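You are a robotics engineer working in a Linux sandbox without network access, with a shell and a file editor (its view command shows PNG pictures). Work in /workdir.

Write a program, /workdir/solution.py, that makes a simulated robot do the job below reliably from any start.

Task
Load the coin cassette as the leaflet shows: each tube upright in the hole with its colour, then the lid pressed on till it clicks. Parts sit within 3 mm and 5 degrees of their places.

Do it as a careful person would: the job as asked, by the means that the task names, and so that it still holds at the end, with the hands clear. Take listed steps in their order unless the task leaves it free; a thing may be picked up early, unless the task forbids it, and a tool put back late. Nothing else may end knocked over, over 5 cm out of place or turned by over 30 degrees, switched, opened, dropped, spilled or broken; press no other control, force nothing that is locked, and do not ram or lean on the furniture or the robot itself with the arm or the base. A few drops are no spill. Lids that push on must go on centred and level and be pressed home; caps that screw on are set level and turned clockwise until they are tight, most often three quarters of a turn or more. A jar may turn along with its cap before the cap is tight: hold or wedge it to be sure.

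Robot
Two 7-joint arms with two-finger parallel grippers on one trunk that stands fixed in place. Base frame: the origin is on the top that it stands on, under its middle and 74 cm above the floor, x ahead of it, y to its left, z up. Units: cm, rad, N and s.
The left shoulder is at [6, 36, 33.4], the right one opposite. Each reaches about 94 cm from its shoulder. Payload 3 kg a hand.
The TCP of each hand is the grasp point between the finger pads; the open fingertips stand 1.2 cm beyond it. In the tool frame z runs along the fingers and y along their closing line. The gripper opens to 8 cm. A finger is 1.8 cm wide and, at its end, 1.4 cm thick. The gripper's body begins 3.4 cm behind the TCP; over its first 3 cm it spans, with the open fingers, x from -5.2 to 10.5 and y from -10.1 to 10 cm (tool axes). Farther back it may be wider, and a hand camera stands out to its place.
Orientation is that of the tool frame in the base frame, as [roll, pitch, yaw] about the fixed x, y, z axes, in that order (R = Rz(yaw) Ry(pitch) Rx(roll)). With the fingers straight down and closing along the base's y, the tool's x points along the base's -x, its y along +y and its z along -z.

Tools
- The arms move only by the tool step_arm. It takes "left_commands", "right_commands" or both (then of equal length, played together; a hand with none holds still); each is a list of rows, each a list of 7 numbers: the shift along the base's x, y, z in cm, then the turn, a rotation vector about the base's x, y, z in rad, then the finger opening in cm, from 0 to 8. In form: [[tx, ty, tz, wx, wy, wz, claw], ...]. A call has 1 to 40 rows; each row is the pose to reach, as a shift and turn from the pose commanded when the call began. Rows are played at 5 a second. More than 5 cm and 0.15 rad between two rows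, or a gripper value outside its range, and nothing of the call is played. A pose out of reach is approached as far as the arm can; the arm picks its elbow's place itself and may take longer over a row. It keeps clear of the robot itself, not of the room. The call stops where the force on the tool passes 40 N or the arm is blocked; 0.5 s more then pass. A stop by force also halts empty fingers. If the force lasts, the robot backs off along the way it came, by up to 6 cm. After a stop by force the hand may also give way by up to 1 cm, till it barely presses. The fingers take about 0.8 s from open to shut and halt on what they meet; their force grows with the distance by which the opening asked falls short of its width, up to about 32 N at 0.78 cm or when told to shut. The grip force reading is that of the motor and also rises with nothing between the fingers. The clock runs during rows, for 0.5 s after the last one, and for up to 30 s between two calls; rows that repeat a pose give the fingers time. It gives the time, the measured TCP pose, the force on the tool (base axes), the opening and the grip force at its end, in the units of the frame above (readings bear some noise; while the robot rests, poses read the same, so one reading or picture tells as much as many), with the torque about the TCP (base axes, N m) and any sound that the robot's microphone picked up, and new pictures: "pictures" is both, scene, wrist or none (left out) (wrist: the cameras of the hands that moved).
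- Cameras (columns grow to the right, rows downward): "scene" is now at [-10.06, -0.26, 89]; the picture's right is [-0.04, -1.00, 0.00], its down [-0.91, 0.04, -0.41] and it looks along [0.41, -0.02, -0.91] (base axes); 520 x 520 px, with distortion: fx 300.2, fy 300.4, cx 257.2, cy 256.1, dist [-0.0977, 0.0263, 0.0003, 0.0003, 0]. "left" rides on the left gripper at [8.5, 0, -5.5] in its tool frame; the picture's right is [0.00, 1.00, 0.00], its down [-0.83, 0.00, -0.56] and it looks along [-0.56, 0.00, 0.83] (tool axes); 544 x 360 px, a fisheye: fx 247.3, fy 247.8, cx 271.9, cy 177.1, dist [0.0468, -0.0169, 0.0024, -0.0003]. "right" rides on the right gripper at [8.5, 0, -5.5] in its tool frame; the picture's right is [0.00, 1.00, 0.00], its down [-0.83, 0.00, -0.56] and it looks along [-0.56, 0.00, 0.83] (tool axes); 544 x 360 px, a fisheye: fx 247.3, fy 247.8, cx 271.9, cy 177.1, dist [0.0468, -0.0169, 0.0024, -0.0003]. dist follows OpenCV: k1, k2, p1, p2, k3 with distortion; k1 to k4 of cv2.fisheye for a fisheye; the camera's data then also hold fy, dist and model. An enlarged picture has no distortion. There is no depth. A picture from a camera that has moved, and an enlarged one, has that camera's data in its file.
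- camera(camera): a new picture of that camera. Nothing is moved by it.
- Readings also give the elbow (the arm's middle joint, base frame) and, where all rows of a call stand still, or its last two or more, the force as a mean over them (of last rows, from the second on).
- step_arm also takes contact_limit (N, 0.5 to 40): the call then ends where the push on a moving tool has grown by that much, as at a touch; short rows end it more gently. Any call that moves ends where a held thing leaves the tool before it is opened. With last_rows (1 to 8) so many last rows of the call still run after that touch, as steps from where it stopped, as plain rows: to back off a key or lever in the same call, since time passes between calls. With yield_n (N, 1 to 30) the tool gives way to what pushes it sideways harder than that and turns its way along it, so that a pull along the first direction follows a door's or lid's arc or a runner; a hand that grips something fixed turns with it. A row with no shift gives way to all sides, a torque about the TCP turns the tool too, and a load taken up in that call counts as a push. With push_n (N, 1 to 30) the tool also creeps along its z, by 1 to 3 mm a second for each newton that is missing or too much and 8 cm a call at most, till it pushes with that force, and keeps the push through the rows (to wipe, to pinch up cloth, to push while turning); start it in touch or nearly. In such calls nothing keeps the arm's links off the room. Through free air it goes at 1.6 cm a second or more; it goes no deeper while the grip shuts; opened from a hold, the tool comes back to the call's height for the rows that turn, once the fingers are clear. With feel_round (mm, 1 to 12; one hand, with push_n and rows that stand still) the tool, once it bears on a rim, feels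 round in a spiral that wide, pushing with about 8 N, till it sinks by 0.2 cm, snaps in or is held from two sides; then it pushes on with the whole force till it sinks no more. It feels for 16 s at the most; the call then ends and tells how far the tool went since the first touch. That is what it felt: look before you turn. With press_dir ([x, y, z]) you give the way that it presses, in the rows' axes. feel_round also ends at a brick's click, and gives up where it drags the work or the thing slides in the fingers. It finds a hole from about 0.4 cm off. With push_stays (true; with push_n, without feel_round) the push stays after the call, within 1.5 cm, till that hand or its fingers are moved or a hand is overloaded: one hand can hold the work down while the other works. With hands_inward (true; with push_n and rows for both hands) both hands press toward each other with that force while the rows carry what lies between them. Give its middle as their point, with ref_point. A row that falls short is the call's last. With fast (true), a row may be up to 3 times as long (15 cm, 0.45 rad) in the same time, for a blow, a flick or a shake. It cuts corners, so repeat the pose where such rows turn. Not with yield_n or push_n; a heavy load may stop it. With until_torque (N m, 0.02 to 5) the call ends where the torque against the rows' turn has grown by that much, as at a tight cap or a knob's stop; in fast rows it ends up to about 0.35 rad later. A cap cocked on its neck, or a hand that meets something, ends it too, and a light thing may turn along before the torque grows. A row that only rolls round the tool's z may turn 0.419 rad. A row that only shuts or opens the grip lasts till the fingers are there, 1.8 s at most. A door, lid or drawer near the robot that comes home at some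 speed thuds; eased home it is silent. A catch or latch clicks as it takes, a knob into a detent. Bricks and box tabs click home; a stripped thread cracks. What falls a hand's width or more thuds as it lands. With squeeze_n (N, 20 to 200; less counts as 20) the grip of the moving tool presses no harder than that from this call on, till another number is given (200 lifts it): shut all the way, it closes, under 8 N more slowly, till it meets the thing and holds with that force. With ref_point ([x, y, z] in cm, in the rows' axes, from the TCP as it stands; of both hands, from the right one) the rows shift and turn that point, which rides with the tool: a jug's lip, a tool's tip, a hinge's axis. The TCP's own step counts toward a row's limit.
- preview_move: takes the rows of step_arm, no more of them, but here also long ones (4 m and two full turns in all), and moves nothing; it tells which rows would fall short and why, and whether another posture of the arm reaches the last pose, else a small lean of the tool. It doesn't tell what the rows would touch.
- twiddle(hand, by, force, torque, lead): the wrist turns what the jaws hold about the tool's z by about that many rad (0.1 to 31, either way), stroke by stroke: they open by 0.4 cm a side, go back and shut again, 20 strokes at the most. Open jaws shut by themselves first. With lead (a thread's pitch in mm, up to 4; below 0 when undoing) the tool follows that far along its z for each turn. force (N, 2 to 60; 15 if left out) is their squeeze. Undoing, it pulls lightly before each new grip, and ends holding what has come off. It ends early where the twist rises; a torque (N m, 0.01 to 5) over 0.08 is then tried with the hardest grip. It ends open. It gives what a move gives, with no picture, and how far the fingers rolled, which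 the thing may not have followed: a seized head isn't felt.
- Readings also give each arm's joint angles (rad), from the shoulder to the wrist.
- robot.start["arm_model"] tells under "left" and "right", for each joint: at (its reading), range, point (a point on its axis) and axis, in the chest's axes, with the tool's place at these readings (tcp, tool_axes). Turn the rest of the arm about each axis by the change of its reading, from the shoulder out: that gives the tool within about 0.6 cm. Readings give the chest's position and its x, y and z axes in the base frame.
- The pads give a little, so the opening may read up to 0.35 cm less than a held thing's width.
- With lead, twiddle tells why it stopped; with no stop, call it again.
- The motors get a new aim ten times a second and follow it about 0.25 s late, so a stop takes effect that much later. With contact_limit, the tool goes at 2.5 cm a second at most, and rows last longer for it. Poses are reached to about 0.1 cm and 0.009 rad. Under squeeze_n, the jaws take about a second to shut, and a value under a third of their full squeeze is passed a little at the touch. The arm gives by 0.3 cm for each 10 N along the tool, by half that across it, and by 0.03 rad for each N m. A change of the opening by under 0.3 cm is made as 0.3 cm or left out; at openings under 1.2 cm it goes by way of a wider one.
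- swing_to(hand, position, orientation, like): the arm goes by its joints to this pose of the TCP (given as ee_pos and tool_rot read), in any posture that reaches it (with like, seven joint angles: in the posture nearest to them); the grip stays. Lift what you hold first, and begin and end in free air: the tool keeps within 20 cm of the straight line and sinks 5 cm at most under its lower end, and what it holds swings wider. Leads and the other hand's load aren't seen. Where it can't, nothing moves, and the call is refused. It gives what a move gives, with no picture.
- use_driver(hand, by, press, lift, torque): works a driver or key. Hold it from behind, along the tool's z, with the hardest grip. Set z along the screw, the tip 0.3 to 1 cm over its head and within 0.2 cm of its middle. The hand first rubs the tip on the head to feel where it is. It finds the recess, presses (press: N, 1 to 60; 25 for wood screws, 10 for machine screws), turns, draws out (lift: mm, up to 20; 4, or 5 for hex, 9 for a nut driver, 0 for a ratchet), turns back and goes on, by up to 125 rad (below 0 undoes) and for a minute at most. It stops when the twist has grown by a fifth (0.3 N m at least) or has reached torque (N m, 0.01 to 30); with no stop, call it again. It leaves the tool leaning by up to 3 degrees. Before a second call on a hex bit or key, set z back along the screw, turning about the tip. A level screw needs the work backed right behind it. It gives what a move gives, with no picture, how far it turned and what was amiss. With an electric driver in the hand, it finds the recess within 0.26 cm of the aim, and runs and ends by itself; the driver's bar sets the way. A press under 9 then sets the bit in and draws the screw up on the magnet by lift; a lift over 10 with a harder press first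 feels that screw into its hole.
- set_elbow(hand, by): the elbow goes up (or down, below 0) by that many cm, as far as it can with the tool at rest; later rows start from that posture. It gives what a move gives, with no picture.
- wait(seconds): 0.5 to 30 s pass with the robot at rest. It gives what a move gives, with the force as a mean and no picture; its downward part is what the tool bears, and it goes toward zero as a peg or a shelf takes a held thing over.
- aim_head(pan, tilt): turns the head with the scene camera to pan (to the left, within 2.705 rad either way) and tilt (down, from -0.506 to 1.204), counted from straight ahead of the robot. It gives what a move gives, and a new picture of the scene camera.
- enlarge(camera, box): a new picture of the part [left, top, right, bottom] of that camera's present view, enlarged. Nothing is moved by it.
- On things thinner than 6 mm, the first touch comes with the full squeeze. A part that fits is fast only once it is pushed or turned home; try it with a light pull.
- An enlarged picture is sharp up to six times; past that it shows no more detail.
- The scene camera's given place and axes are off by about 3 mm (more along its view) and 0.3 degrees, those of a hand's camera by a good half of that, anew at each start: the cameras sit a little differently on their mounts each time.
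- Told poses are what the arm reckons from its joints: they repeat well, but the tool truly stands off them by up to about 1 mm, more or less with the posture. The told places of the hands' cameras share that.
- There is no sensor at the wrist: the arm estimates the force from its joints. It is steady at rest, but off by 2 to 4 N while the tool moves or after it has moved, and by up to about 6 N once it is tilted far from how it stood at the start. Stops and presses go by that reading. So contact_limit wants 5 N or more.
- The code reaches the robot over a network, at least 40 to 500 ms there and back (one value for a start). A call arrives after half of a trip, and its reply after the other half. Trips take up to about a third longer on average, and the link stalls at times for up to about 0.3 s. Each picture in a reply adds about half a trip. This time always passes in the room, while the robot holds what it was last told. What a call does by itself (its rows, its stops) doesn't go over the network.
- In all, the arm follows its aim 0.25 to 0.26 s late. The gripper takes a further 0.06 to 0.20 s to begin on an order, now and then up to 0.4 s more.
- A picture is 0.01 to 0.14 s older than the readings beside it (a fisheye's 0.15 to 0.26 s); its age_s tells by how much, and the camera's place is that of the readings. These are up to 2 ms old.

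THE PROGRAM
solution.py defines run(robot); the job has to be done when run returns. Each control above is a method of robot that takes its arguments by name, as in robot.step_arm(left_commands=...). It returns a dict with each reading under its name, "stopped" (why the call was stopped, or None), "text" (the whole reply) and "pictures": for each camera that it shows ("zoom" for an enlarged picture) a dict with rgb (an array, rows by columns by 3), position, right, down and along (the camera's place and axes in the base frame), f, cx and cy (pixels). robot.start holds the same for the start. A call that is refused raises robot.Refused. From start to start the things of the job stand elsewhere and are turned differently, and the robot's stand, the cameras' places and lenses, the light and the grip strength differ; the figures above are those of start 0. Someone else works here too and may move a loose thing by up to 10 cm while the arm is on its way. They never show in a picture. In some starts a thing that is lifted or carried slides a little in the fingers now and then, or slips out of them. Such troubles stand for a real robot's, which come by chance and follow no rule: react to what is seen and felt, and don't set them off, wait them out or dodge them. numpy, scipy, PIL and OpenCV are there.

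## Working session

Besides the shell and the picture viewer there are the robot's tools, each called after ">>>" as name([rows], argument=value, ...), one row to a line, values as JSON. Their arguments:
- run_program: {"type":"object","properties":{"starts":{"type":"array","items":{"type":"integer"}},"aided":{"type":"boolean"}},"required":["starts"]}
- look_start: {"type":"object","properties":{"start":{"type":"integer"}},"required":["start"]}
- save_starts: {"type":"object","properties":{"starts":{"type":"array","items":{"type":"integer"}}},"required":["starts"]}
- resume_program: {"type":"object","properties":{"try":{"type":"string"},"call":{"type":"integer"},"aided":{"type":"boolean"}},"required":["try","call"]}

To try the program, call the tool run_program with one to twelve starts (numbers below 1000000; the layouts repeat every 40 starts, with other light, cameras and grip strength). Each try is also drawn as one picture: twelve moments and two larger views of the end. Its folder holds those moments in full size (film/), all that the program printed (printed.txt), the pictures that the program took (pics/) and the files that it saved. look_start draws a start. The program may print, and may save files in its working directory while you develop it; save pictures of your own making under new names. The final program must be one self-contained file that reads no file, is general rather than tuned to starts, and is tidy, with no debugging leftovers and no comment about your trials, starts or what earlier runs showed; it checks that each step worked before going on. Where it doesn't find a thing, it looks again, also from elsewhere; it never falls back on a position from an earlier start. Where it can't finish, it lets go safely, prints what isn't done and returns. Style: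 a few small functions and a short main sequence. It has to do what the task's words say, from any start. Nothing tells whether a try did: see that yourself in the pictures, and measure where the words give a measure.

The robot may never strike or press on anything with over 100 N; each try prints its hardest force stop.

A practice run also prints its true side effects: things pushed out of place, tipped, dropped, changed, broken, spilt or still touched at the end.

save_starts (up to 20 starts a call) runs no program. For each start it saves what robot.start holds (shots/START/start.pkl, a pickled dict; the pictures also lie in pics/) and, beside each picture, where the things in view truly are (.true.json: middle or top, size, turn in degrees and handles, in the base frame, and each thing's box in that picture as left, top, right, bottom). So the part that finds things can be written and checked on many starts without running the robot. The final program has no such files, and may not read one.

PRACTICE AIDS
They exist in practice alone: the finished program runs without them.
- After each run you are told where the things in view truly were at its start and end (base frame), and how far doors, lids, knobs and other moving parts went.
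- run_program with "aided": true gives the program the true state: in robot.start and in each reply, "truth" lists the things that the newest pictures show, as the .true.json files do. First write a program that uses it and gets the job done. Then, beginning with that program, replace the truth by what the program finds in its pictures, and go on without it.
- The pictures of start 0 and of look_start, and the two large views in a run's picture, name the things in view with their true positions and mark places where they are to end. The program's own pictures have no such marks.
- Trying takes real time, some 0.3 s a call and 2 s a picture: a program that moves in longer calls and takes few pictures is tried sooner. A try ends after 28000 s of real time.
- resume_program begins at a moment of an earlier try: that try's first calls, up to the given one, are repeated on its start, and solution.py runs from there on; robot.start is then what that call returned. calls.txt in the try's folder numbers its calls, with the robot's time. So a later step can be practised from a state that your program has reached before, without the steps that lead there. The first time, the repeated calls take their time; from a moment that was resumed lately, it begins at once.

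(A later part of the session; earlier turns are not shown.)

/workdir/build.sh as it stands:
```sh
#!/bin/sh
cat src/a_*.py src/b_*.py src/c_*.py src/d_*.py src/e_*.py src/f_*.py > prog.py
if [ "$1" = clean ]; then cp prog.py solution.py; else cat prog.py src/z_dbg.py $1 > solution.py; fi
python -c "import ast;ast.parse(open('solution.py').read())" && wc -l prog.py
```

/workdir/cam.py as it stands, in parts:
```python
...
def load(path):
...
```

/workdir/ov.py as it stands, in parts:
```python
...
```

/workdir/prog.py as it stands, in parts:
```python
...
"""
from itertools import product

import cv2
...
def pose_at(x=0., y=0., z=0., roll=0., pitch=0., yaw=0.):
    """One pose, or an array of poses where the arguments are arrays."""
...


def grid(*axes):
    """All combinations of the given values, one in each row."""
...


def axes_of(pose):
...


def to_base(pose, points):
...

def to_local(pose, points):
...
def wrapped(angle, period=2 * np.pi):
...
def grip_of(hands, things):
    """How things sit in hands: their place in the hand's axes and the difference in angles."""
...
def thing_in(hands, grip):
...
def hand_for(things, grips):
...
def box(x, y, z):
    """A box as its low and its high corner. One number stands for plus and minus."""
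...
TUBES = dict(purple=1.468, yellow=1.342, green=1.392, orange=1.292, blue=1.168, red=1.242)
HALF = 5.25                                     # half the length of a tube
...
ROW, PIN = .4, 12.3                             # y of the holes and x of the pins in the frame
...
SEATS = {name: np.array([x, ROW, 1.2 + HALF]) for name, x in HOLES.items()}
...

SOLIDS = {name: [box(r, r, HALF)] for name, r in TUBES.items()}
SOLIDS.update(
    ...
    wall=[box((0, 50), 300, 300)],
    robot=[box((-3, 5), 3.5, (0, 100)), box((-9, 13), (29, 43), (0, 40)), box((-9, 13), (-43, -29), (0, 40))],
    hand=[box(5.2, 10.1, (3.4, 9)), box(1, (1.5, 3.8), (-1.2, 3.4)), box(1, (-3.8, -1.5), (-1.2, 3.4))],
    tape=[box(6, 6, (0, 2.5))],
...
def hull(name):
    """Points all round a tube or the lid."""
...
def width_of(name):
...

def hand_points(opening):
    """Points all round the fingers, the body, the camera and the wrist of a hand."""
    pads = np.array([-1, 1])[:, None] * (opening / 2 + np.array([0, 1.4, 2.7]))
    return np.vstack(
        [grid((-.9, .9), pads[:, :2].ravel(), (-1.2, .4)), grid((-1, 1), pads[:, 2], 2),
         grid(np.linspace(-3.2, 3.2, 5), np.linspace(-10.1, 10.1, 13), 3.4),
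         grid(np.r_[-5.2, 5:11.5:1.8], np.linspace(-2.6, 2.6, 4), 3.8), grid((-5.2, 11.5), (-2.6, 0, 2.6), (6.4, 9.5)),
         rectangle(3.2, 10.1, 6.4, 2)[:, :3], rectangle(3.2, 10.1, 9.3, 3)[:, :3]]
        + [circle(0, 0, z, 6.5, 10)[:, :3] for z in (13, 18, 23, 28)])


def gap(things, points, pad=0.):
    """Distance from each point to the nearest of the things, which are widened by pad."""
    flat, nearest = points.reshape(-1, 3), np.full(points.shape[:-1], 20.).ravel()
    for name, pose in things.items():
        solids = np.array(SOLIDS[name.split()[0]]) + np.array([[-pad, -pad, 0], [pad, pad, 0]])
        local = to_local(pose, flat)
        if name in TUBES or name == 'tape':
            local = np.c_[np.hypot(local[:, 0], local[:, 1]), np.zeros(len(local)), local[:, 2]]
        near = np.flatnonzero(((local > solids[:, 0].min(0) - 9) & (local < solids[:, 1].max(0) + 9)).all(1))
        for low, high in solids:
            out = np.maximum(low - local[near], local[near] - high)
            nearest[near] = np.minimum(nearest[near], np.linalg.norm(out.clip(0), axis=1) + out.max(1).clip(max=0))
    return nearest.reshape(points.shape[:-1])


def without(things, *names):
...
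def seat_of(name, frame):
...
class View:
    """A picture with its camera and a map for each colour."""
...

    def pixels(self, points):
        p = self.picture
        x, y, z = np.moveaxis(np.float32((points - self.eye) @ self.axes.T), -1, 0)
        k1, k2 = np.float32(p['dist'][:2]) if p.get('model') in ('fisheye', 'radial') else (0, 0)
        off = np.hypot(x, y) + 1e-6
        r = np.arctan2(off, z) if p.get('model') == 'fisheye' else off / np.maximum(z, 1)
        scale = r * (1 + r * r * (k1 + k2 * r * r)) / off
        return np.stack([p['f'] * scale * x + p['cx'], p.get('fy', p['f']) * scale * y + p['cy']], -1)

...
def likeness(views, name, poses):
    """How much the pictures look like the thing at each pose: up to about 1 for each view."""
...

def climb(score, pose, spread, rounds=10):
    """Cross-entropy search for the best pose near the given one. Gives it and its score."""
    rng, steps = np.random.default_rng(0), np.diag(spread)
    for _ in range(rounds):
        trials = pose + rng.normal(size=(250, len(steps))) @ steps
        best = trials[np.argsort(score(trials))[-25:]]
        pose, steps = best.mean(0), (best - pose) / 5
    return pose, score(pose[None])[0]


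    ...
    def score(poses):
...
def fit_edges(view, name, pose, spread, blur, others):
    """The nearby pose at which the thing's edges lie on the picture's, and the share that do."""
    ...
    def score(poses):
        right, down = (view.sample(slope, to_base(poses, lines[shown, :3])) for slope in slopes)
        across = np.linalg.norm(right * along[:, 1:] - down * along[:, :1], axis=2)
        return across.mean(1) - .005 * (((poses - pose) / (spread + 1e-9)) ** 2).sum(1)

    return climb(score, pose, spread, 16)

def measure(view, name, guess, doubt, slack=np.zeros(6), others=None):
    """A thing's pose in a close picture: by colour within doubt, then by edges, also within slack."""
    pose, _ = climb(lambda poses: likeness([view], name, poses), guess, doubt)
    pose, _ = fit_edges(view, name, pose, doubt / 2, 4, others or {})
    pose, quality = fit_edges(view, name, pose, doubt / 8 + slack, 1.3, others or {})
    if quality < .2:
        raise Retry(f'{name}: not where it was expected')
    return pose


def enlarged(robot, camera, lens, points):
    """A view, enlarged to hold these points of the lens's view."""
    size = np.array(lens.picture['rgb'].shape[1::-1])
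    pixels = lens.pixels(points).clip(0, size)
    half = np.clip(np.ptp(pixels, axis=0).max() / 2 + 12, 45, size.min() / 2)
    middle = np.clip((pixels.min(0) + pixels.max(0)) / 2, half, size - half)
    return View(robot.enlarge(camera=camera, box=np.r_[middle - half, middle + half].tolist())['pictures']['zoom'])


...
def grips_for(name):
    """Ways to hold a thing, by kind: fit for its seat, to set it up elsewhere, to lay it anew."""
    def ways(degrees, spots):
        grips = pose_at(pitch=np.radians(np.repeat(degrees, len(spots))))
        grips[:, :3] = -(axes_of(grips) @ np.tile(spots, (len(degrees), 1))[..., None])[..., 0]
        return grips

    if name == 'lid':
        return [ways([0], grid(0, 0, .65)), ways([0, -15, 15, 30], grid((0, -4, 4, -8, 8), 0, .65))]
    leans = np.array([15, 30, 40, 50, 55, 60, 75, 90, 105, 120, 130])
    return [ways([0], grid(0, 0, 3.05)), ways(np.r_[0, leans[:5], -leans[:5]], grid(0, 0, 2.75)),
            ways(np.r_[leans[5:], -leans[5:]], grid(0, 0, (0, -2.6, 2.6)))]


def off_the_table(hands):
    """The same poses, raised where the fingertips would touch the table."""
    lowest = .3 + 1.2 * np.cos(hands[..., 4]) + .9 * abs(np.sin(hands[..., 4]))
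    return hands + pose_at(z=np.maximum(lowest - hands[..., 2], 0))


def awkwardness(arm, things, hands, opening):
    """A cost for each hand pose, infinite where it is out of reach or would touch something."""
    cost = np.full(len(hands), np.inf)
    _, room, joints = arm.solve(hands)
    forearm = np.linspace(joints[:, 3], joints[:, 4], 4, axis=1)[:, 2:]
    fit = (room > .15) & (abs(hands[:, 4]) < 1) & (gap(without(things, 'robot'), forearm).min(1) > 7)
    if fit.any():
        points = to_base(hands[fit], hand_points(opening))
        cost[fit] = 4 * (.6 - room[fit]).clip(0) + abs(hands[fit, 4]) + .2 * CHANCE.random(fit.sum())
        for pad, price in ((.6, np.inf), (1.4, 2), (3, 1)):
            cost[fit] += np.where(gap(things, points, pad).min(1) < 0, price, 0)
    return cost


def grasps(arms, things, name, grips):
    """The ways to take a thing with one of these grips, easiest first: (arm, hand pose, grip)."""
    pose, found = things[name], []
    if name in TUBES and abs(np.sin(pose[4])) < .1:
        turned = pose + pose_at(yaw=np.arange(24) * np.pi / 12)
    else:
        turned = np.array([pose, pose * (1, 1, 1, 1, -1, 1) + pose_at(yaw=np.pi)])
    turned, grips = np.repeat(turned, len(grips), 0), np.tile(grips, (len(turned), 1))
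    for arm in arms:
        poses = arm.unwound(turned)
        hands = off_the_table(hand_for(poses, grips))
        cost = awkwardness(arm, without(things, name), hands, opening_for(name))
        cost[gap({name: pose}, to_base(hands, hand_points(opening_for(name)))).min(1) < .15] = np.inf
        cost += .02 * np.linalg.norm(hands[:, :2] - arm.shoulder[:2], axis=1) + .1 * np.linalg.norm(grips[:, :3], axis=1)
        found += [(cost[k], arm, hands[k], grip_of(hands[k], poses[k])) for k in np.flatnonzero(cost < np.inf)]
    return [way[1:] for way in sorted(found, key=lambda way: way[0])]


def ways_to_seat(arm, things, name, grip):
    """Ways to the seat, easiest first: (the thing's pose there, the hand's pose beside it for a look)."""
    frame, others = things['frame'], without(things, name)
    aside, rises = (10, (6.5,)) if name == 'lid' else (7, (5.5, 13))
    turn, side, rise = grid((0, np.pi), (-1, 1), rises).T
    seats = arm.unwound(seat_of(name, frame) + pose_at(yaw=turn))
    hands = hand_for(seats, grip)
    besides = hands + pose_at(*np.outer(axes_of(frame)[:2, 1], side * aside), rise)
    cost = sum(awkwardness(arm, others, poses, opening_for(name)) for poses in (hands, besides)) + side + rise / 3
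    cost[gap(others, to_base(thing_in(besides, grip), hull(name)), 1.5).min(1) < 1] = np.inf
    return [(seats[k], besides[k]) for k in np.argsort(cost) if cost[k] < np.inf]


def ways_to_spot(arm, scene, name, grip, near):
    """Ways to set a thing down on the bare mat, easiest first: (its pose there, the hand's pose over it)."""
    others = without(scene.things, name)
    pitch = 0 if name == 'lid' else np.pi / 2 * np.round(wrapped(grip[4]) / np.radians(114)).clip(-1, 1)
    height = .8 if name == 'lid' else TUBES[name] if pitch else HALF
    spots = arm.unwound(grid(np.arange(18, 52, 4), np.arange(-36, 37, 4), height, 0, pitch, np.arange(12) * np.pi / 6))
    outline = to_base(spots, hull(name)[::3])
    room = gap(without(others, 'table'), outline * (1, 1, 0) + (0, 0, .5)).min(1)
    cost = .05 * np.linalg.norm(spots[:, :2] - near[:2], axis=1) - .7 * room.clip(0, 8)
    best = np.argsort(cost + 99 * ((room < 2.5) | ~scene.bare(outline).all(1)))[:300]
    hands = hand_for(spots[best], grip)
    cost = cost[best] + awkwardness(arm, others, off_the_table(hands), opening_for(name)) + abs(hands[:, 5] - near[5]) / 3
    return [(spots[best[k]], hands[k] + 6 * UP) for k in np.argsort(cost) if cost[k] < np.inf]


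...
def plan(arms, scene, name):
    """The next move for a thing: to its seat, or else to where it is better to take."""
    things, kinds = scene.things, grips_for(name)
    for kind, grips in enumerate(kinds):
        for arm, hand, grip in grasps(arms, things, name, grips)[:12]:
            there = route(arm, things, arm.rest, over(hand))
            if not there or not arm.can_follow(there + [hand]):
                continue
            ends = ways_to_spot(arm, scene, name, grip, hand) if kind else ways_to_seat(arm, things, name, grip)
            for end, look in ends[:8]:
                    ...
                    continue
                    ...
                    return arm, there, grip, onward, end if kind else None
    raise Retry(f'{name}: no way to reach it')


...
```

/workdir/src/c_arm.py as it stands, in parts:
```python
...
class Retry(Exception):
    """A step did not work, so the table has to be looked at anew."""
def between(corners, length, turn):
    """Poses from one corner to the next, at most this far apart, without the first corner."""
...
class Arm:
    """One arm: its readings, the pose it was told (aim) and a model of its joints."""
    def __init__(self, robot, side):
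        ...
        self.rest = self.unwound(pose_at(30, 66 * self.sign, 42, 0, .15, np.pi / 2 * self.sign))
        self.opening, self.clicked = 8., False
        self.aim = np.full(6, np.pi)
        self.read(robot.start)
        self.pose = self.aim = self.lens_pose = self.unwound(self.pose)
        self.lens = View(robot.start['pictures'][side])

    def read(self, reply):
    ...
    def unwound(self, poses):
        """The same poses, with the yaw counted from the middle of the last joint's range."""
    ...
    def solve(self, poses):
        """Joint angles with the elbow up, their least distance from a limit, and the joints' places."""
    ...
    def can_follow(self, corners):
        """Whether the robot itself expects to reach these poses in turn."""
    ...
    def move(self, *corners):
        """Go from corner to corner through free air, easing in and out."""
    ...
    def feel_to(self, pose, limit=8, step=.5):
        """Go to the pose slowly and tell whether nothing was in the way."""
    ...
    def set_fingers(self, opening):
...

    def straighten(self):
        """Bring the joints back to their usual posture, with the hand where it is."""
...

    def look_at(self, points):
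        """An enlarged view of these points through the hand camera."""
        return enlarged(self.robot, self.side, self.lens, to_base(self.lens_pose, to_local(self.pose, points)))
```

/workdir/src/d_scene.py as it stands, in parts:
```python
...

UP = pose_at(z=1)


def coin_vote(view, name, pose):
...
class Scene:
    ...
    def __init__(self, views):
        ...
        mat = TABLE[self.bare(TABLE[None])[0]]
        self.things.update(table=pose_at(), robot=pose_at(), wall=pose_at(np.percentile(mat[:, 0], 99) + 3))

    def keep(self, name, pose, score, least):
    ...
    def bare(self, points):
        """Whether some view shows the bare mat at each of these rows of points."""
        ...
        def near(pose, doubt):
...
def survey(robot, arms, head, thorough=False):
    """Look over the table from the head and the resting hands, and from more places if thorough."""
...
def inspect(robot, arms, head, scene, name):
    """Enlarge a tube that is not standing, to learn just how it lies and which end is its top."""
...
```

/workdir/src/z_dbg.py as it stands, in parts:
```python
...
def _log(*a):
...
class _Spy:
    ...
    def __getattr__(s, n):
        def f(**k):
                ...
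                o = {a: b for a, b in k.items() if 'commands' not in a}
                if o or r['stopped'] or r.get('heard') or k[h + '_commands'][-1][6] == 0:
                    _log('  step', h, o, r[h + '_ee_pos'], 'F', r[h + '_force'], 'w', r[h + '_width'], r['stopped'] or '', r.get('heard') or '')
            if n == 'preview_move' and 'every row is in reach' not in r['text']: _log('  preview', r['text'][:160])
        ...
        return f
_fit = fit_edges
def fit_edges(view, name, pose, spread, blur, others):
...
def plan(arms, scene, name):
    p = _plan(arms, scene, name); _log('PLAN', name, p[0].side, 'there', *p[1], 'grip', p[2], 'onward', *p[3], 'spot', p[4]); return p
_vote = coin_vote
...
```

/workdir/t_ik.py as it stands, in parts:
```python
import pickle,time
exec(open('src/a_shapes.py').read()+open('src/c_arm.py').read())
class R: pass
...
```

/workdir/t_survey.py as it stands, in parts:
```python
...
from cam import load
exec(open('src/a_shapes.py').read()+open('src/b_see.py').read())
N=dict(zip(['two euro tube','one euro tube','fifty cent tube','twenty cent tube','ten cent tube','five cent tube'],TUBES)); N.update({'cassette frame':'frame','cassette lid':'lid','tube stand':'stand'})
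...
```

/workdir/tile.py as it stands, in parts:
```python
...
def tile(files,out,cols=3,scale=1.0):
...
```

View /workdir/v/a.png

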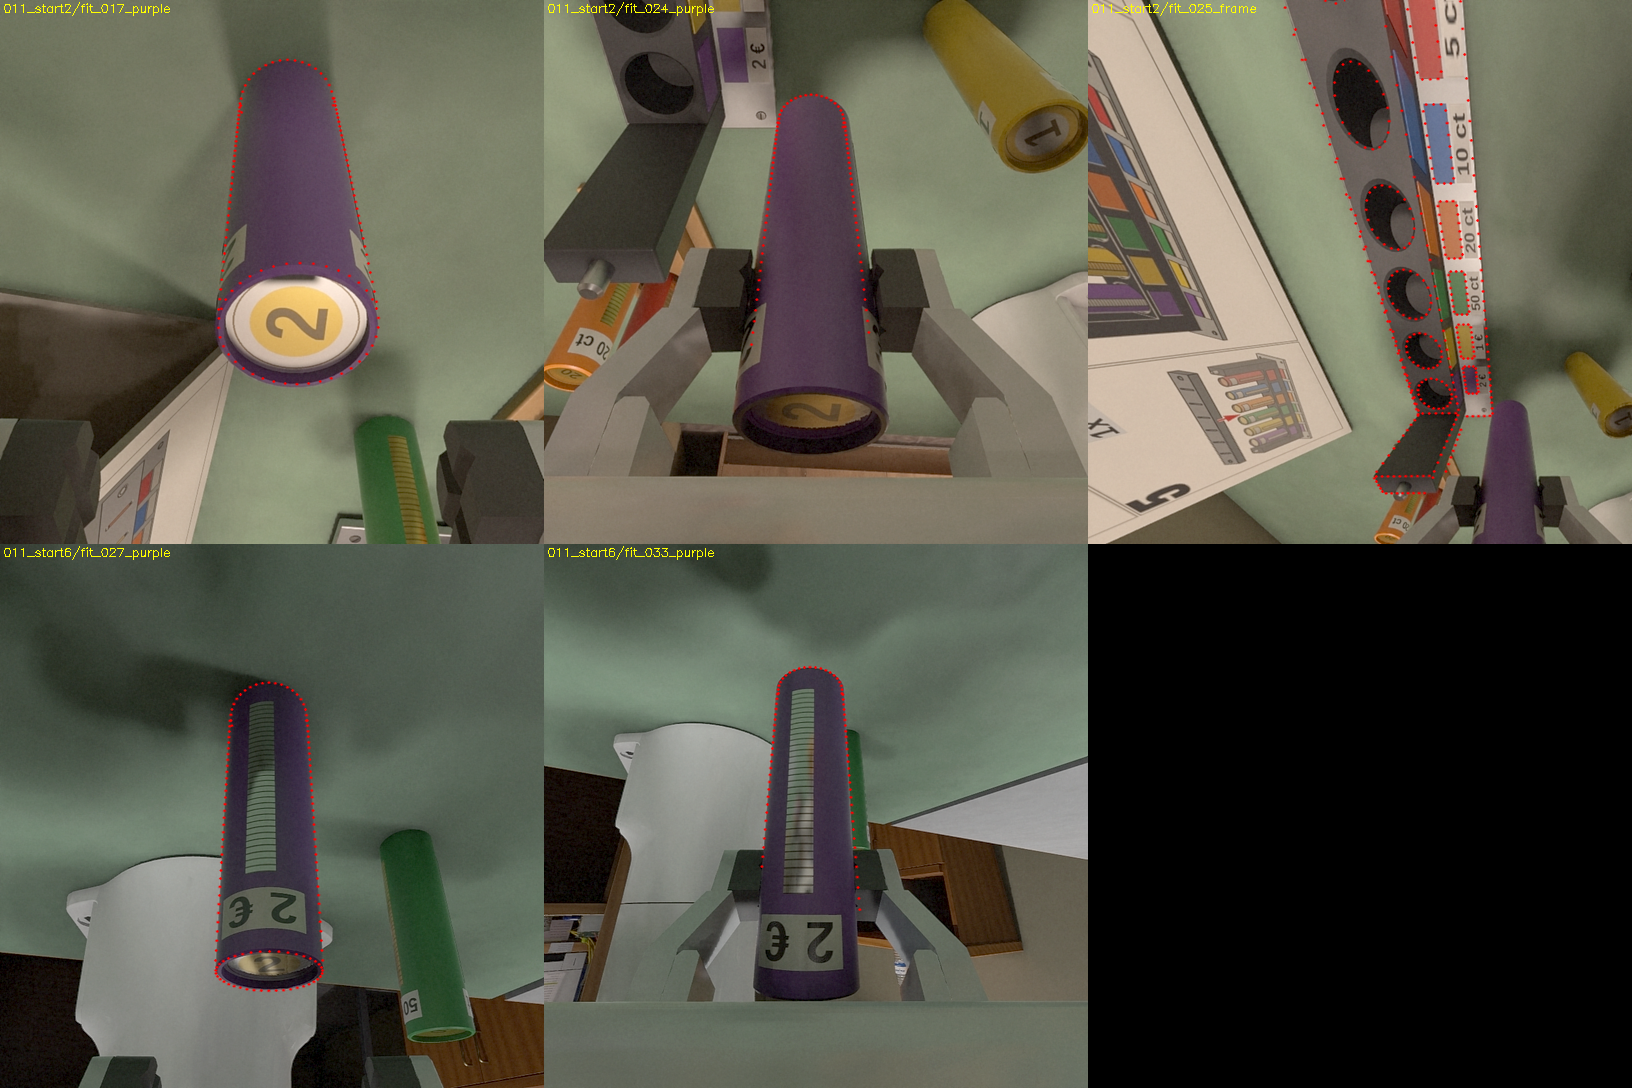

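```bash
cd /workdir && python - <<'E'
import re
def sub(f,a,b):
    s=open(f).read(); assert s.count(a)==1,(f,a,s.count(a)); open(f,'w').write(s.replace(a,b))
A='src/a_shapes.py'; B='src/b_see.py'; C='src/c_arm.py'
sub(A,"from itertools import product\n","from copy import copy\nfrom itertools import product\n")
sub(A,"""    robot=[box((-3, 5), 3.5, (0, 100)), box((-9, 13), (29, 43), (0, 40)), box((-9, 13), (-43, -29), (0, 40))],
    hand=[box(5.2, 10.1, (3.4, 9)),""","""    pole=[box(4.5, 4.5, (0, 5)), box((-4, 7), 2.6, (0, 13)), box((-12, 2), 2, (0, 100))],
    base=[box(7.5, 7.5, (0, 42))],
    shoulder=[box(13, 13, (18, 45))],
    hand=[box((-5.2, 1.3), 10.1, (3.4, 9)),""")
sub(A,"""SOLIDS = {name""","""ROUND = (*TUBES, 'tape', 'base', 'shoulder')
SOLIDS = {name""")
sub(A,"if name in TUBES or name == 'tape':","if name.split()[0] in ROUND:")
sub(B,"""    def pixels(self, points):""","""    def within(self, pose):
        \"\"\"The same view, in the axes of this pose.\"\"\"
        view = copy(self)
        view.eye, view.axes = to_local(pose, self.eye), self.axes @ axes_of(pose)
        return view

    def pixels(self, points):""")
sub(B,"""def climb(score, pose, spread, rounds=10):
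    \"\"\"Cross-entropy search for the best pose near the given one. Gives it and its score.\"\"\"
    rng, steps = np.random.default_rng(0), np.diag(spread)
    for _ in range(rounds):
        trials = pose + rng.normal(size=(250, len(steps))) @ steps
        best = trials[np.argsort(score(trials))[-25:]]
""","""def climb(score, guess, spread, rounds=10):
    \"\"\"Cross-entropy search for the best pose near the guess. Gives it and its score.\"\"\"
    rng, pose, steps = np.random.default_rng(0), guess, np.diag(spread)
    for _ in range(rounds):
        trials = pose + rng.normal(size=(250, len(steps))) @ steps
        strain = (((trials - guess) / (spread + 1e-9)) ** 2).sum(1)
        best = trials[np.argsort(score(trials) - .005 * strain)[-25:]]
""")
sub(B,"""        across = np.linalg.norm(right * along[:, 1:] - down * along[:, :1], axis=2)
        return across.mean(1) - .005 * (((poses - pose) / (spread + 1e-9)) ** 2).sum(1)
""","""        return np.linalg.norm(right * along[:, 1:] - down * along[:, :1], axis=2).mean(1)
""")
sub(C,"""        self.pose = self.aim = self.lens_pose = self.unwound(self.pose)
        self.lens = View(robot.start['pictures'][side])""","""        self.pose = self.aim = self.unwound(self.pose)
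        self.lens = View(robot.start['pictures'][side]).within(self.pose)""")
sub(C,"to_base(self.lens_pose, to_local(self.pose, points))","to_local(self.pose, points)")
E
./build.sh && cat > t_hand.py <<'E'
import pickle,sys,time
exec(open('prog.py').read())
np.set_printoptions(precision=3,suppress=True,linewidth=200)
for f,g in (('runs/011_start2/fit_024_purple_1.3.pkl',pose_at(z=-3.05)),('runs/011_start6/fit_033_purple_1.3.pkl',pose_at(1.375,0,-2.382,0,-.524))):
    pic,name,p0,spread,blur,others,p=pickle.load(open(f,'rb')); v=View(pic).within(others['hand'])
    print(f,v.eye)
    for dz,dp in ((0,0),(1,0),(2,0),(3,0),(-1,0),(0,.15),(0,-.15),(1.5,.2),(1.5,-.2),(0,.4),(0,-.4)):
        pitch=g[4]+dp; d=np.linalg.norm(g[:3])-dz
        guess=pose_at(-d*np.sin(pitch),0,-d*np.cos(pitch),0,pitch)
        doubt=pose_at(.3,.15,1,0,.12)
        a,s=climb(lambda poses: likeness([v],name,poses),guess,doubt)
        b,q1=fit_edges(v,name,a,doubt/2,4,{'hand':pose_at()})
        c,q=fit_edges(v,name,b,doubt/8+pose_at(roll=.004),1.3,{'hand':pose_at()})
        print(dz,dp,a[[0,2,4]],round(s,2),b[[0,2,4]],round(q1,2),c[:5],round(q,2),'foot',to_base(c,np.array([[0,0,-HALF]]))[0])
E
python t_hand.py
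```

```text
825 prog.py
runs/011_start2/fit_024_purple_1.3.pkl [8.57  0.005 5.427]
0 0 [ 0.001 -3.351  0.021] 0.92 [-0.164 -3.    -0.028] 0.74 [-0.137  0.04  -2.986 -0.004 -0.026] 0.68 foot [-0.     0.018 -8.234]
1 0 [-0.137 -3.144 -0.019] 0.92 [-0.2   -3.013 -0.029] 0.74 [-0.157  0.038 -2.994 -0.004 -0.028] 0.68 foot [-0.009  0.019 -8.242]
2 0 [ 0.03  -2.72   0.045] 0.92 [-0.152 -2.994 -0.027] 0.73 [-0.134  0.04  -2.985 -0.004 -0.026] 0.68 foot [ 0.003  0.018 -8.233]
3 0 [ 0.03  -2.61   0.077] 0.92 [-0.149 -2.992 -0.026] 0.73 [-0.132  0.04  -2.984 -0.004 -0.026] 0.68 foot [ 0.003  0.018 -8.232]
-1 0 [-0.075 -3.429  0.013] 0.92 [-0.181 -3.006 -0.029] 0.74 [-0.151  0.04  -2.991 -0.004 -0.028] 0.68 foot [-0.006  0.019 -8.239]
0 0.15 [-0.492 -3.163  0.052] 0.92 [-0.266 -3.039 -0.029] 0.73 [-0.195  0.037 -3.008 -0.003 -0.028] 0.66 foot [-0.047  0.022 -8.256]
0 -0.15 [ 0.313 -3.054  0.048] 0.92 [ 0.018 -2.937  0.005] 0.71 [ 0.023  0.036 -2.932 -0.005  0.004] 0.73 foot [ 0.002  0.009 -8.182]
1.5 0.2 [-0.191 -2.768  0.074] 0.92 [-0.199 -3.01  -0.027] 0.74 [-0.157  0.039 -2.994 -0.003 -0.028] 0.68 foot [-0.01   0.021 -8.242]
1.5 -0.2 [ 0.191 -2.796 -0.006] 0.92 [-0.129 -2.985 -0.027] 0.73 [-0.127  0.04  -2.98  -0.004 -0.025] 0.68 foot [ 0.006  0.017 -8.228]
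0 0.4 [-1.203 -2.736  0.231] 0.85 [-0.778 -3.168  0.001] 0.62 [-0.765  0.073 -3.179  0.002 -0.007] 0.49 foot [-0.728  0.086 -8.429]
0 -0.4 [ 0.513 -2.775  0.059] 0.92 [ 0.054 -2.922  0.007] 0.7 [ 0.035  0.036 -2.926 -0.005  0.005] 0.74 foot [ 0.011  0.009 -8.176]
runs/011_start6/fit_033_purple_1.3.pkl [8.39  0.087 5.357]
0 0 [ 1.605 -2.38  -0.4  ] 0.84 [ 1.457 -2.38  -0.503] 0.74 [ 1.436  0.185 -2.407 -0.005 -0.519] 0.78 foot [ 4.04   0.157 -6.966]
1 0 [ 1.052 -2.369 -0.598] 0.81 [ 1.264 -2.436 -0.562] 0.74 [ 1.295  0.174 -2.446 -0.003 -0.56 ] 0.78 foot [ 4.085  0.159 -6.893]
2 0 [ 0.998 -2.378 -0.605] 0.81 [ 1.252 -2.44  -0.566] 0.74 [ 1.283  0.173 -2.448 -0.002 -0.564] 0.78 foot [ 4.091  0.161 -6.884]
3 0 [ 0.012 -0.024 -0.379] 0.57 [ 0.11  -0.249 -0.487] 0.57 [ 0.126  0.193 -0.183 -0.007 -0.512] 0.63 foot [ 2.698  0.157 -4.76 ]
-1 0 [ 1.682 -2.316 -0.39 ] 0.84 [ 1.573 -2.888 -0.435] 0.71 [ 1.574  0.18  -2.909 -0.005 -0.441] 0.68 foot [ 3.814  0.152 -7.657]
0 0.15 [ 1.442 -2.531 -0.424] 0.83 [ 1.416 -2.391 -0.516] 0.74 [ 1.409  0.182 -2.416 -0.004 -0.526] 0.78 foot [ 4.046  0.159 -6.956]
0 -0.15 [ 1.64  -2.344 -0.396] 0.84 [ 1.553 -2.902 -0.44 ] 0.72 [ 1.558  0.181 -2.92  -0.005 -0.445] 0.68 foot [ 3.816  0.153 -7.659]
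1.5 0.2 [ 0.656 -4.8   -0.429] 0.85 [ 0.83  -4.817 -0.508] 0.58 [ 0.837  0.393 -4.778 -0.001 -0.506] 0.62 foot [ 3.383  0.389 -9.369]
1.5 -0.2 [ 1.045 -2.367 -0.602] 0.81 [ 1.261 -2.437 -0.563] 0.74 [ 1.294  0.175 -2.446 -0.003 -0.561] 0.78 foot [ 4.086  0.16  -6.893]
0 0.4 [ 0.687 -2.459 -0.118] 0.75 [ 0.711 -2.593 -0.118] 0.51 [ 0.708  0.33  -2.602 -0.003 -0.119] 0.45 foot [ 1.334  0.315 -7.814]
0 -0.4 [ 1.76  -2.382 -0.444] 0.82 [ 1.492 -2.363 -0.497] 0.73 [ 1.46   0.184 -2.398 -0.005 -0.512] 0.77 foot [ 4.033  0.156 -6.974]
```

```bash
cd /workdir && python - <<'E'
def sub(f,a,b):
    s=open(f).read(); assert s.count(a)==1,(f,a,s.count(a)); open(f,'w').write(s.replace(a,b))
B='src/b_see.py'; D='src/d_scene.py'
s=open(B).read(); i=s.index('def measure'); j=s.index('def enlarged')
open(B,'w').write(s[:i]+'''def measure(view, name, guess, doubt, slack, others):
    """A thing's pose in a close picture: by colour within doubt, then by edges, also within slack."""
    rough, score = climb(lambda poses: likeness([view], name, poses), guess, doubt)
    fits = []
    for pose in (guess, rough):
        for spread, blur in ((doubt / 2, 4), (doubt / 4 + slack, 2), (doubt / 8 + slack / 2, 1.3)):
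            pose, quality = fit_edges(view, name, pose, spread, blur, others)
        fits.append((pose, quality))
    pose, quality = max(fits, key=lambda fit: fit[1])
    if score < .3 or quality < .35:
        raise Retry(f'{name}: not where it was expected')
    return pose


'''+s[j:])
sub(D,"""        self.things.update(table=pose_at(), robot=pose_at(), wall=pose_at(np.percentile(mat[:, 0], 99) + 3))
""","""        self.things.update(ROBOT, table=pose_at(), wall=pose_at(np.percentile(mat[:, 0], 99) + 3))
""")
sub(D,"UP = pose_at(z=1)\n","UP = pose_at(z=1)\nROBOT = {'pole': pose_at(), 'base 1': pose_at(6, 36), 'base 2': pose_at(6, -36)}\n")
E
cat > src/e_plan.py <<'E'


# ---------------------------------------------------------------- planning

LOOK_HEIGHT = 14                                # of the TCP over a thing, before it is grasped
CHANCE = np.random.default_rng(1)               # so that a second attempt differs from the first


def opening_for(name):
    return width_of(name) + 2.4


def grips_for(name):
    """Ways to hold a thing, by kind: fit for its seat, to set it up elsewhere, to lay it anew."""
    def ways(degrees, spots):
        grips = pose_at(pitch=np.radians(np.repeat(degrees, len(spots))))
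        grips[:, :3] = -(axes_of(grips) @ np.tile(spots, (len(degrees), 1))[..., None])[..., 0]
        return grips

    if name == 'lid':
        return [ways([0], grid(0, 0, .65)), ways([0, -15, 15, 30], grid((0, -4, 4, -8, 8), 0, .65))]
    leans, flats = np.array([15, 30, 40, 50, 55, 65, 75]), np.array([60, 75, 90, 105, 120, 130])
    return [ways([0], grid(0, 0, 3.05)), ways(np.r_[0, leans, -leans], grid(0, 0, 2.75)),
            ways(np.r_[flats, -flats], grid(0, 0, (0, -2.6, 2.6)))]


def off_the_table(hands):
    """The same poses, raised where the fingertips would touch the table."""
    lowest = .3 + 1.2 * np.cos(hands[..., 4]) + .9 * abs(np.sin(hands[..., 4]))
    return hands + pose_at(z=np.maximum(lowest - hands[..., 2], 0))


def in_the_way(arm, things, name):
    """All that the arm has to keep off while it deals with the named thing."""
    return {**without(things, name), 'shoulder': pose_at(*arm.shoulder[:2] * (1, -1))}


def awkwardness(arm, obstacles, hands, opening):
    """A cost for each hand pose, infinite where it is out of reach or would touch something."""
    cost = np.full(len(hands), np.inf)
    _, room, joints = arm.solve(hands)
    forearm = np.linspace(joints[:, 3], joints[:, 4], 4, axis=1)[:, 2:]
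    fit = (room > .1) & (abs(hands[:, 4]) < 1.35) & (gap(without(obstacles, *ROBOT), forearm).min(1) > 7)
    if fit.any():
        points = to_base(hands[fit], hand_points(opening))
        cost[fit] = 4 * (.6 - room[fit]).clip(0) + abs(hands[fit, 4]) + .3 * CHANCE.random(fit.sum())
        cost[fit] += .3 * (28 - np.linalg.norm(hands[fit, :2] - obstacles['shoulder'][:2], axis=1)).clip(0)
        for pad, price in ((.6, np.inf), (1.4, 2), (3, 1)):
            cost[fit] += np.where(gap(obstacles, points, pad).min(1) < 0, price, 0)
    return cost


def grasps(arms, things, name, grips):
    """The ways to take a thing with one of these grips, easiest first: (arm, hand pose, grip)."""
    pose, found = things[name], []
    if is_standing(name, pose):
        turned = pose + pose_at(yaw=np.arange(24) * np.pi / 12)
    else:
        turned = np.array([pose, pose * (1, 1, 1, 1, -1, 1) + pose_at(yaw=np.pi)])
    turned, grips = np.repeat(turned, len(grips), 0), np.tile(grips, (len(turned), 1))
    for arm in arms:
        poses = arm.unwound(turned)
        hands = off_the_table(hand_for(poses, grips))
        cost = awkwardness(arm, in_the_way(arm, things, name), hands, opening_for(name))
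        cost[gap({name: pose}, to_base(hands, hand_points(opening_for(name)))).min(1) < .15] = np.inf
        cost += .02 * np.linalg.norm(hands[:, :2] - arm.shoulder[:2], axis=1) + .1 * np.linalg.norm(grips[:, :3], axis=1)
        found += [(cost[k], arm, hands[k], grip_of(hands[k], poses[k])) for k in np.flatnonzero(cost < np.inf)]
    return [way[1:] for way in sorted(found, key=lambda way: way[0])]


def ways_to_seat(arm, scene, name, grip):
    """Ways to the seat, easiest first: (the thing's pose there, the hand's pose beside it for a look)."""
    frame, obstacles = scene.things['frame'], in_the_way(arm, scene.things, name)
    aside, rises = (10, (6.5,)) if name == 'lid' else (7, (5.5, 13))
    turn, side, rise = grid((0, np.pi), (-1, 1), rises).T
    seats = arm.unwound(seat_of(name, frame) + pose_at(yaw=turn))
    hands = hand_for(seats, grip)
    besides = hands + pose_at(*np.outer(axes_of(frame)[:2, 1], side * aside), rise)
    cost = awkwardness(arm, without(obstacles, 'frame', *scene.seated), hands, opening_for(name))
    cost += awkwardness(arm, obstacles, besides, opening_for(name)) + side + rise / 3
    cost[gap(obstacles, to_base(thing_in(besides, grip), hull(name)), 1.5).min(1) < 1] = np.inf
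    return [(seats[k], besides[k]) for k in np.argsort(cost) if cost[k] < np.inf]


def ways_to_spot(arm, scene, name, grip, near):
    """Ways to set a thing down on the bare mat, easiest first: (its pose there, the hand's pose over it)."""
    obstacles = in_the_way(arm, scene.things, name)
    pitch = 0 if name == 'lid' else np.pi / 2 * np.round(wrapped(grip[4]) / np.radians(114)).clip(-1, 1)
    pitch *= not is_standing(name, scene.things[name]) or abs(grip[4]) > 1.35
    height = .8 if name == 'lid' else TUBES[name] if pitch else HALF
    spots = arm.unwound(grid(np.arange(18, 56, 3), np.arange(-39, 40, 3), height, 0, pitch, np.arange(12) * np.pi / 6))
    spots = spots[np.hypot(spots[:, 0] - arm.shoulder[0], abs(spots[:, 1]) - abs(arm.shoulder[1])) > 29]
    outline = to_base(spots, hull(name)[::3])
    room = gap(without(obstacles, 'table'), outline * (1, 1, 0) + (0, 0, .5)).min(1)
    cost = .05 * np.linalg.norm(spots[:, :2] - near[:2], axis=1) - .7 * room.clip(0, 8) + abs(spots[:, 5] - near[5]) / 3
    cost[(room < 2.5) | ~scene.bare(outline).all(1)] = np.inf
    best = np.argsort(cost)[:600]
    hands = hand_for(spots[best], grip)
    cost = cost[best] + awkwardness(arm, obstacles, off_the_table(hands), opening_for(name))
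    return [(spots[best[k]], hands[k] + 6 * UP) for k in np.argsort(cost) if cost[k] < np.inf]


def route(arm, obstacles, start, goal, points, lowest):
    """Corners of a way up, across and down to the goal on which the hand's points stay clear, or None."""
    def is_clear(way, pad):
        swept = to_base(np.r_[[way[0]], between(way, 2, .15)], points)
        return gap(obstacles, np.r_[swept, swept - (0, 0, 2)], pad).min() > 0

    def length(way):
        return np.linalg.norm(np.diff([start, *way, goal], axis=0)[:, :3] * (1, 1, 2), axis=1).sum() + 8 * len(way)

    levels = [level for level in (9, 12, 15, 18, 21, 24, 32, 41) if level >= lowest]
    ends = [[np.r_[pose[:2], z, pose[3:]] for z in {max(pose[2], level) for level in levels}] for pose in (start, goal)]
    for pad in (1.4, .5):
        ways = [[a, b] for a, b in product(*([end for end in side if is_clear([end, end], pad)] for side in ends))]
        ways += [[a, np.r_[hub, max(a[2], b[2]), (a + b)[3:] / 2], b] for a, b in ways for hub in grid((28, 38), (-24, 0, 24))]
        for way in sorted(ways, key=length):
            if is_clear(way, pad) and arm.solve(between([start, *way, goal], 5, .3))[1].min() > .05:
                return way + [goal]
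    return None


def over(hand):
    return np.r_[hand[:2], max(LOOK_HEIGHT, hand[2] + 5.5), hand[3:]]


def way_on(arm, scene, name, grip, ends, before=()):
    """The first of these ends that the arm can carry the thing to: the corners and the thing's pose there."""
    points = np.r_[hand_points(width_of(name)), to_base(grip, hull(name))]
    for end, look in islice(ends, 6):
        corners = route(arm, in_the_way(arm, scene.things, name), [arm.aim, *before][-1], look, points, 0)
        if corners and arm.can_follow([*before, *corners, hand_for(end, grip)]):
            return corners, end
    return None


def ends_for(arms, arm, scene, name, grip, kind, hand):
    """Where a grip of this kind leads: to the seat, or to spots that allow a better kind of grip."""
    if kind == 0:
        return ways_to_seat(arm, scene, name, grip)
    return (way for way in ways_to_spot(arm, scene, name, grip, hand)[:40]
            if any(grasps(arms, {**scene.things, name: way[0]}, name, grips) for grips in grips_for(name)[:kind]))


def plan(arms, scene, name):
    """The arm, its way to the thing, the grip and the kind of grip for the thing's next move."""
    for kind, grips in enumerate(grips_for(name)):
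        found = grasps(arms, scene.things, name, grips)
        for arm, hand, grip in found[:6] + found[6:60:3]:
            there = route(arm, in_the_way(arm, scene.things, None), arm.aim, over(hand), hand_points(opening_for(name)), 18)
            if there and arm.can_follow(there + [hand]):
                if way_on(arm, scene, name, grip, ends_for(arms, arm, scene, name, grip, kind, hand), there + [hand]):
                    return arm, there, grip, kind
    raise Retry(f'{name}: no way to reach it')
E
cat > src/f_steps.py <<'E'


# ---------------------------------------------------------------- the steps


def pick_up(arm, scene, name, there, grip):
    """Go over the thing, look just where it is, and take it."""
    arm.opening = opening_for(name)
    arm.move(*there)
    guess = np.r_[scene.things[name][:3], arm.aim[3:] + grip[3:]]
    view = arm.look_at(to_base(guess, hull(name) * 1.3))
    others = {**without(scene.things, name, 'table'), 'hand': arm.pose}
    pose = measure(view, name, guess, pose_at(.5, .5, yaw=0 if is_standing(name, guess) else .04), pose_at(z=.15), others)
    if np.linalg.norm(pose[:2] - guess[:2]) > 2:
        raise Retry(f'{name}: it was moved')
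    hand = hand_for(np.r_[pose[:2], guess[2], pose[3:]], grip)
    arm.move(np.r_[hand[:2], arm.aim[2], hand[3:]])
    if not arm.feel_to(hand):
        raise Retry(f'{name}: something is in the way of the fingers')
    arm.set_fingers(0)
    arm.grip = grip
    if not arm.holds(name):
        raise Retry(f'{name}: the fingers did not get it')


def check_grip(arm, name):
    """Measure how the thing sits in the fingers now."""
    view = arm.look_at(to_base(thing_in(arm.pose, arm.grip), hull(name) * (1.2, 1.2, 1.4))).within(arm.pose)
    doubt = pose_at(.3, .15, .2, 0, .02) if name == 'lid' else pose_at(.3, .15, 1, 0, .12)
    slack = pose_at(roll=.004, yaw=.004 * (name == 'lid'))
    arm.grip = measure(view, name, arm.grip, doubt, slack, {'hand': pose_at()})


def check_frame(arm, scene, name):
    """Measure the frame's pose through the hand camera."""
    guess = scene.things['frame']
    reach = PIN if name == 'lid' else 6
    view = arm.look_at(to_base(guess, SEATS[name] * (1, 1, 0) + grid((-reach, reach), (-5, 4), (0, 5))))
    others = {**without(scene.things, 'frame', 'table'), 'hand': arm.pose, name: thing_in(arm.pose, arm.grip)}
    scene.things['frame'] = measure(
        view, 'frame', guess, pose_at(.4, .4, yaw=.015), pose_at(z=.15, roll=.003, pitch=.003), others)


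def carry(arm, scene, name, ends):
    """Take the held thing to the first of these ends that is in reach. Gives its pose there."""
    way = way_on(arm, scene, name, arm.grip, ends)
    if not way:
        raise Retry(f'{name}: no way to carry it')
    arm.move(*way[0])
    return way[1]


def let_go(arm, name):
    arm.set_fingers(opening_for(name))
    arm.move(over(arm.aim))


def set_down(arm, name, spot):
    """Lower the held thing straight and level onto the mat, and let go."""
    check_grip(arm, name)
    hand = hand_for(spot, arm.grip)
    arm.move(hand + 3 * UP)
    arm.feel_to(off_the_table(hand - .5 * UP), 6, .2)
    let_go(arm, name)


def line_up(arm, scene, name):
    """Bring the held thing just over its seat. Gives the hand's pose at the seat."""
    check_frame(arm, scene, name)
    check_grip(arm, name)
    seat = seat_of(name, scene.things['frame'])
    seat[3:] = 0, 0, arm.aim[5] + wrapped(seat[5] - arm.aim[5], np.pi)
    hand = hand_for(seat, arm.grip)
    height = max(arm.aim[2], hand[2] + 5.5)
    arm.move(np.r_[arm.aim[:2], height, hand[3:]], np.r_[hand[:2], height, hand[3:]], hand + 4 * UP)
    return hand


def insert(arm, scene, name):
    hand = line_up(arm, scene, name)
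    if not arm.feel_to(hand + .2 * UP, 8, .25):
        raise Retry(f'{name}: it does not go in')
    let_go(arm, name)


def press_lid(arm, scene):
    hand = line_up(arm, scene, 'lid')
    arm.move(hand + 2.5 * UP)
    arm.feel_to(hand - .3 * UP, 8, .15)
    if arm.pose[2] > hand[2] + .5:
        raise Retry('lid: it does not go on')
    arm.feel_to(arm.aim - 1.5 * UP, 25, .05)
    let_go(arm, 'lid')


def go_to_rest(arm, things):
    if abs(arm.aim - arm.rest).max() > .3:
        way = route(arm, in_the_way(arm, things, None), arm.aim, arm.rest, hand_points(arm.width), 18 if things else 41)
        arm.move(*way or [np.r_[arm.aim[:2], arm.rest[2], arm.aim[3:]], arm.rest])
    arm.set_fingers(8)
    arm.straighten()


def run(robot):
    arms = [Arm(robot, side) for side in ('left', 'right')]
    for arm in arms:
        go_to_rest(arm, {})
    head = View(robot.aim_head(pan=0, tilt=1.1)['pictures']['scene'])
    for _ in range(14):
        scene = survey(robot, arms, head)
        missing = [name for name in SEATS if name not in scene.seated]
        if not missing:
            break
        name = missing[0]
        if name in TUBES and abs(scene.things[name][4]) > .1:
            inspect(robot, arms, head, scene, name)
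        arm, there, grip, kind = plan(arms, scene, name)
        pick_up(arm, scene, name, there, grip)
        end = carry(arm, scene, name, ends_for(arms, arm, scene, name, grip, kind, arm.aim))
        if kind:
            set_down(arm, name, end)
        elif name == 'lid':
            press_lid(arm, scene)
        else:
            insert(arm, scene, name)
        go_to_rest(arm, {**scene.things, name: end})
E
python - <<'E'
def sub(f,a,b):
    s=open(f).read(); assert s.count(a)==1,(f,a,s.count(a)); open(f,'w').write(s.replace(a,b))
A='src/a_shapes.py'; C='src/c_arm.py'; Z='src/z_dbg.py'
sub(A,"import product","import islice, product")
sub(A,"def hand_points","def is_standing(name, pose):\n    return name in TUBES and abs(np.sin(pose[4])) < .1\n\n\ndef hand_points")
sub(C,"self.opening, self.clicked = 8., False","self.opening, self.grip, self.clicked = 8., None, False")
sub(C,"    def straighten(self):","    def holds(self, name):\n        return self.opening == 0 and abs(self.width - width_of(name)) < .4\n\n    def straighten(self):")
s=open(Z).read()
i=s.index('_fit = fit_edges'); j=s.index('_keep = ')
s=s[:i]+'''_fit = fit_edges; _Q = []
def fit_edges(*a):
    r = _fit(*a); _Q.append(r); return r
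_measure = measure
def measure(view, name, guess, doubt, slack, others):
    del _Q[:]; p = guess
    try:
        p = _measure(view, name, guess, doubt, slack, others); return p
    finally:
        b = max(_Q[2::3], key=lambda f: f[1])
        _log('  fit', name, guess.round(3).tolist(), '->', b[0].round(3).tolist(), 'q', [round(float(f[1]), 2) for f in _Q[2::3]], 'col %.2f' % likeness([view], name, b[0][None])[0])
        _pk.dump((view.picture, view.eye, view.axes, name, guess, doubt, slack, others, b[0]), open(f'fit_{_N[0]:03d}_{name}.pkl', 'wb'))
'''+s[j:]
s=s.replace("'onward', *p[3], 'spot', p[4])","'kind', p[3])")
i=s.index('_fih = '); j=s.index('_ri = ')
s=s[:i]+'''_way_on = way_on
def way_on(*a):
    w = _way_on(*a)
    if len(a) == 5: _log('  carry', *(w[0] + ['end', w[1]] if w else ['none']))
    return w
'''+s[j:]
s=s.replace("if o or r['stopped'] or r.get('heard') or k[h + '_commands'][-1][6] == 0:","if o or r['stopped'] or r.get('heard'):").replace("r['stopped'] or '', r.get","(r['stopped'] or '')[:90], r.get")
open(Z,'w').write(s)
s=open('ov.py').read()
s=s.replace("pic,name,p0,spread,blur,others,p=pickle.load(open(f,'rb')); v=View(pic)","pic,eye,axes,name,p0,doubt,slack,others,p=pickle.load(open(f,'rb')); v=View(pic); v.eye,v.axes=eye,axes").replace("f[5:-8]","f[5:-4]")
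open('ov.py','w').write(s)
E
./build.sh; python -m pyflakes prog.py 2>&1 | head; python t_hand.py >/dev/null && echo ok
```

```text
865 prog.py
python3.13: No module named pyflakes
ok
```

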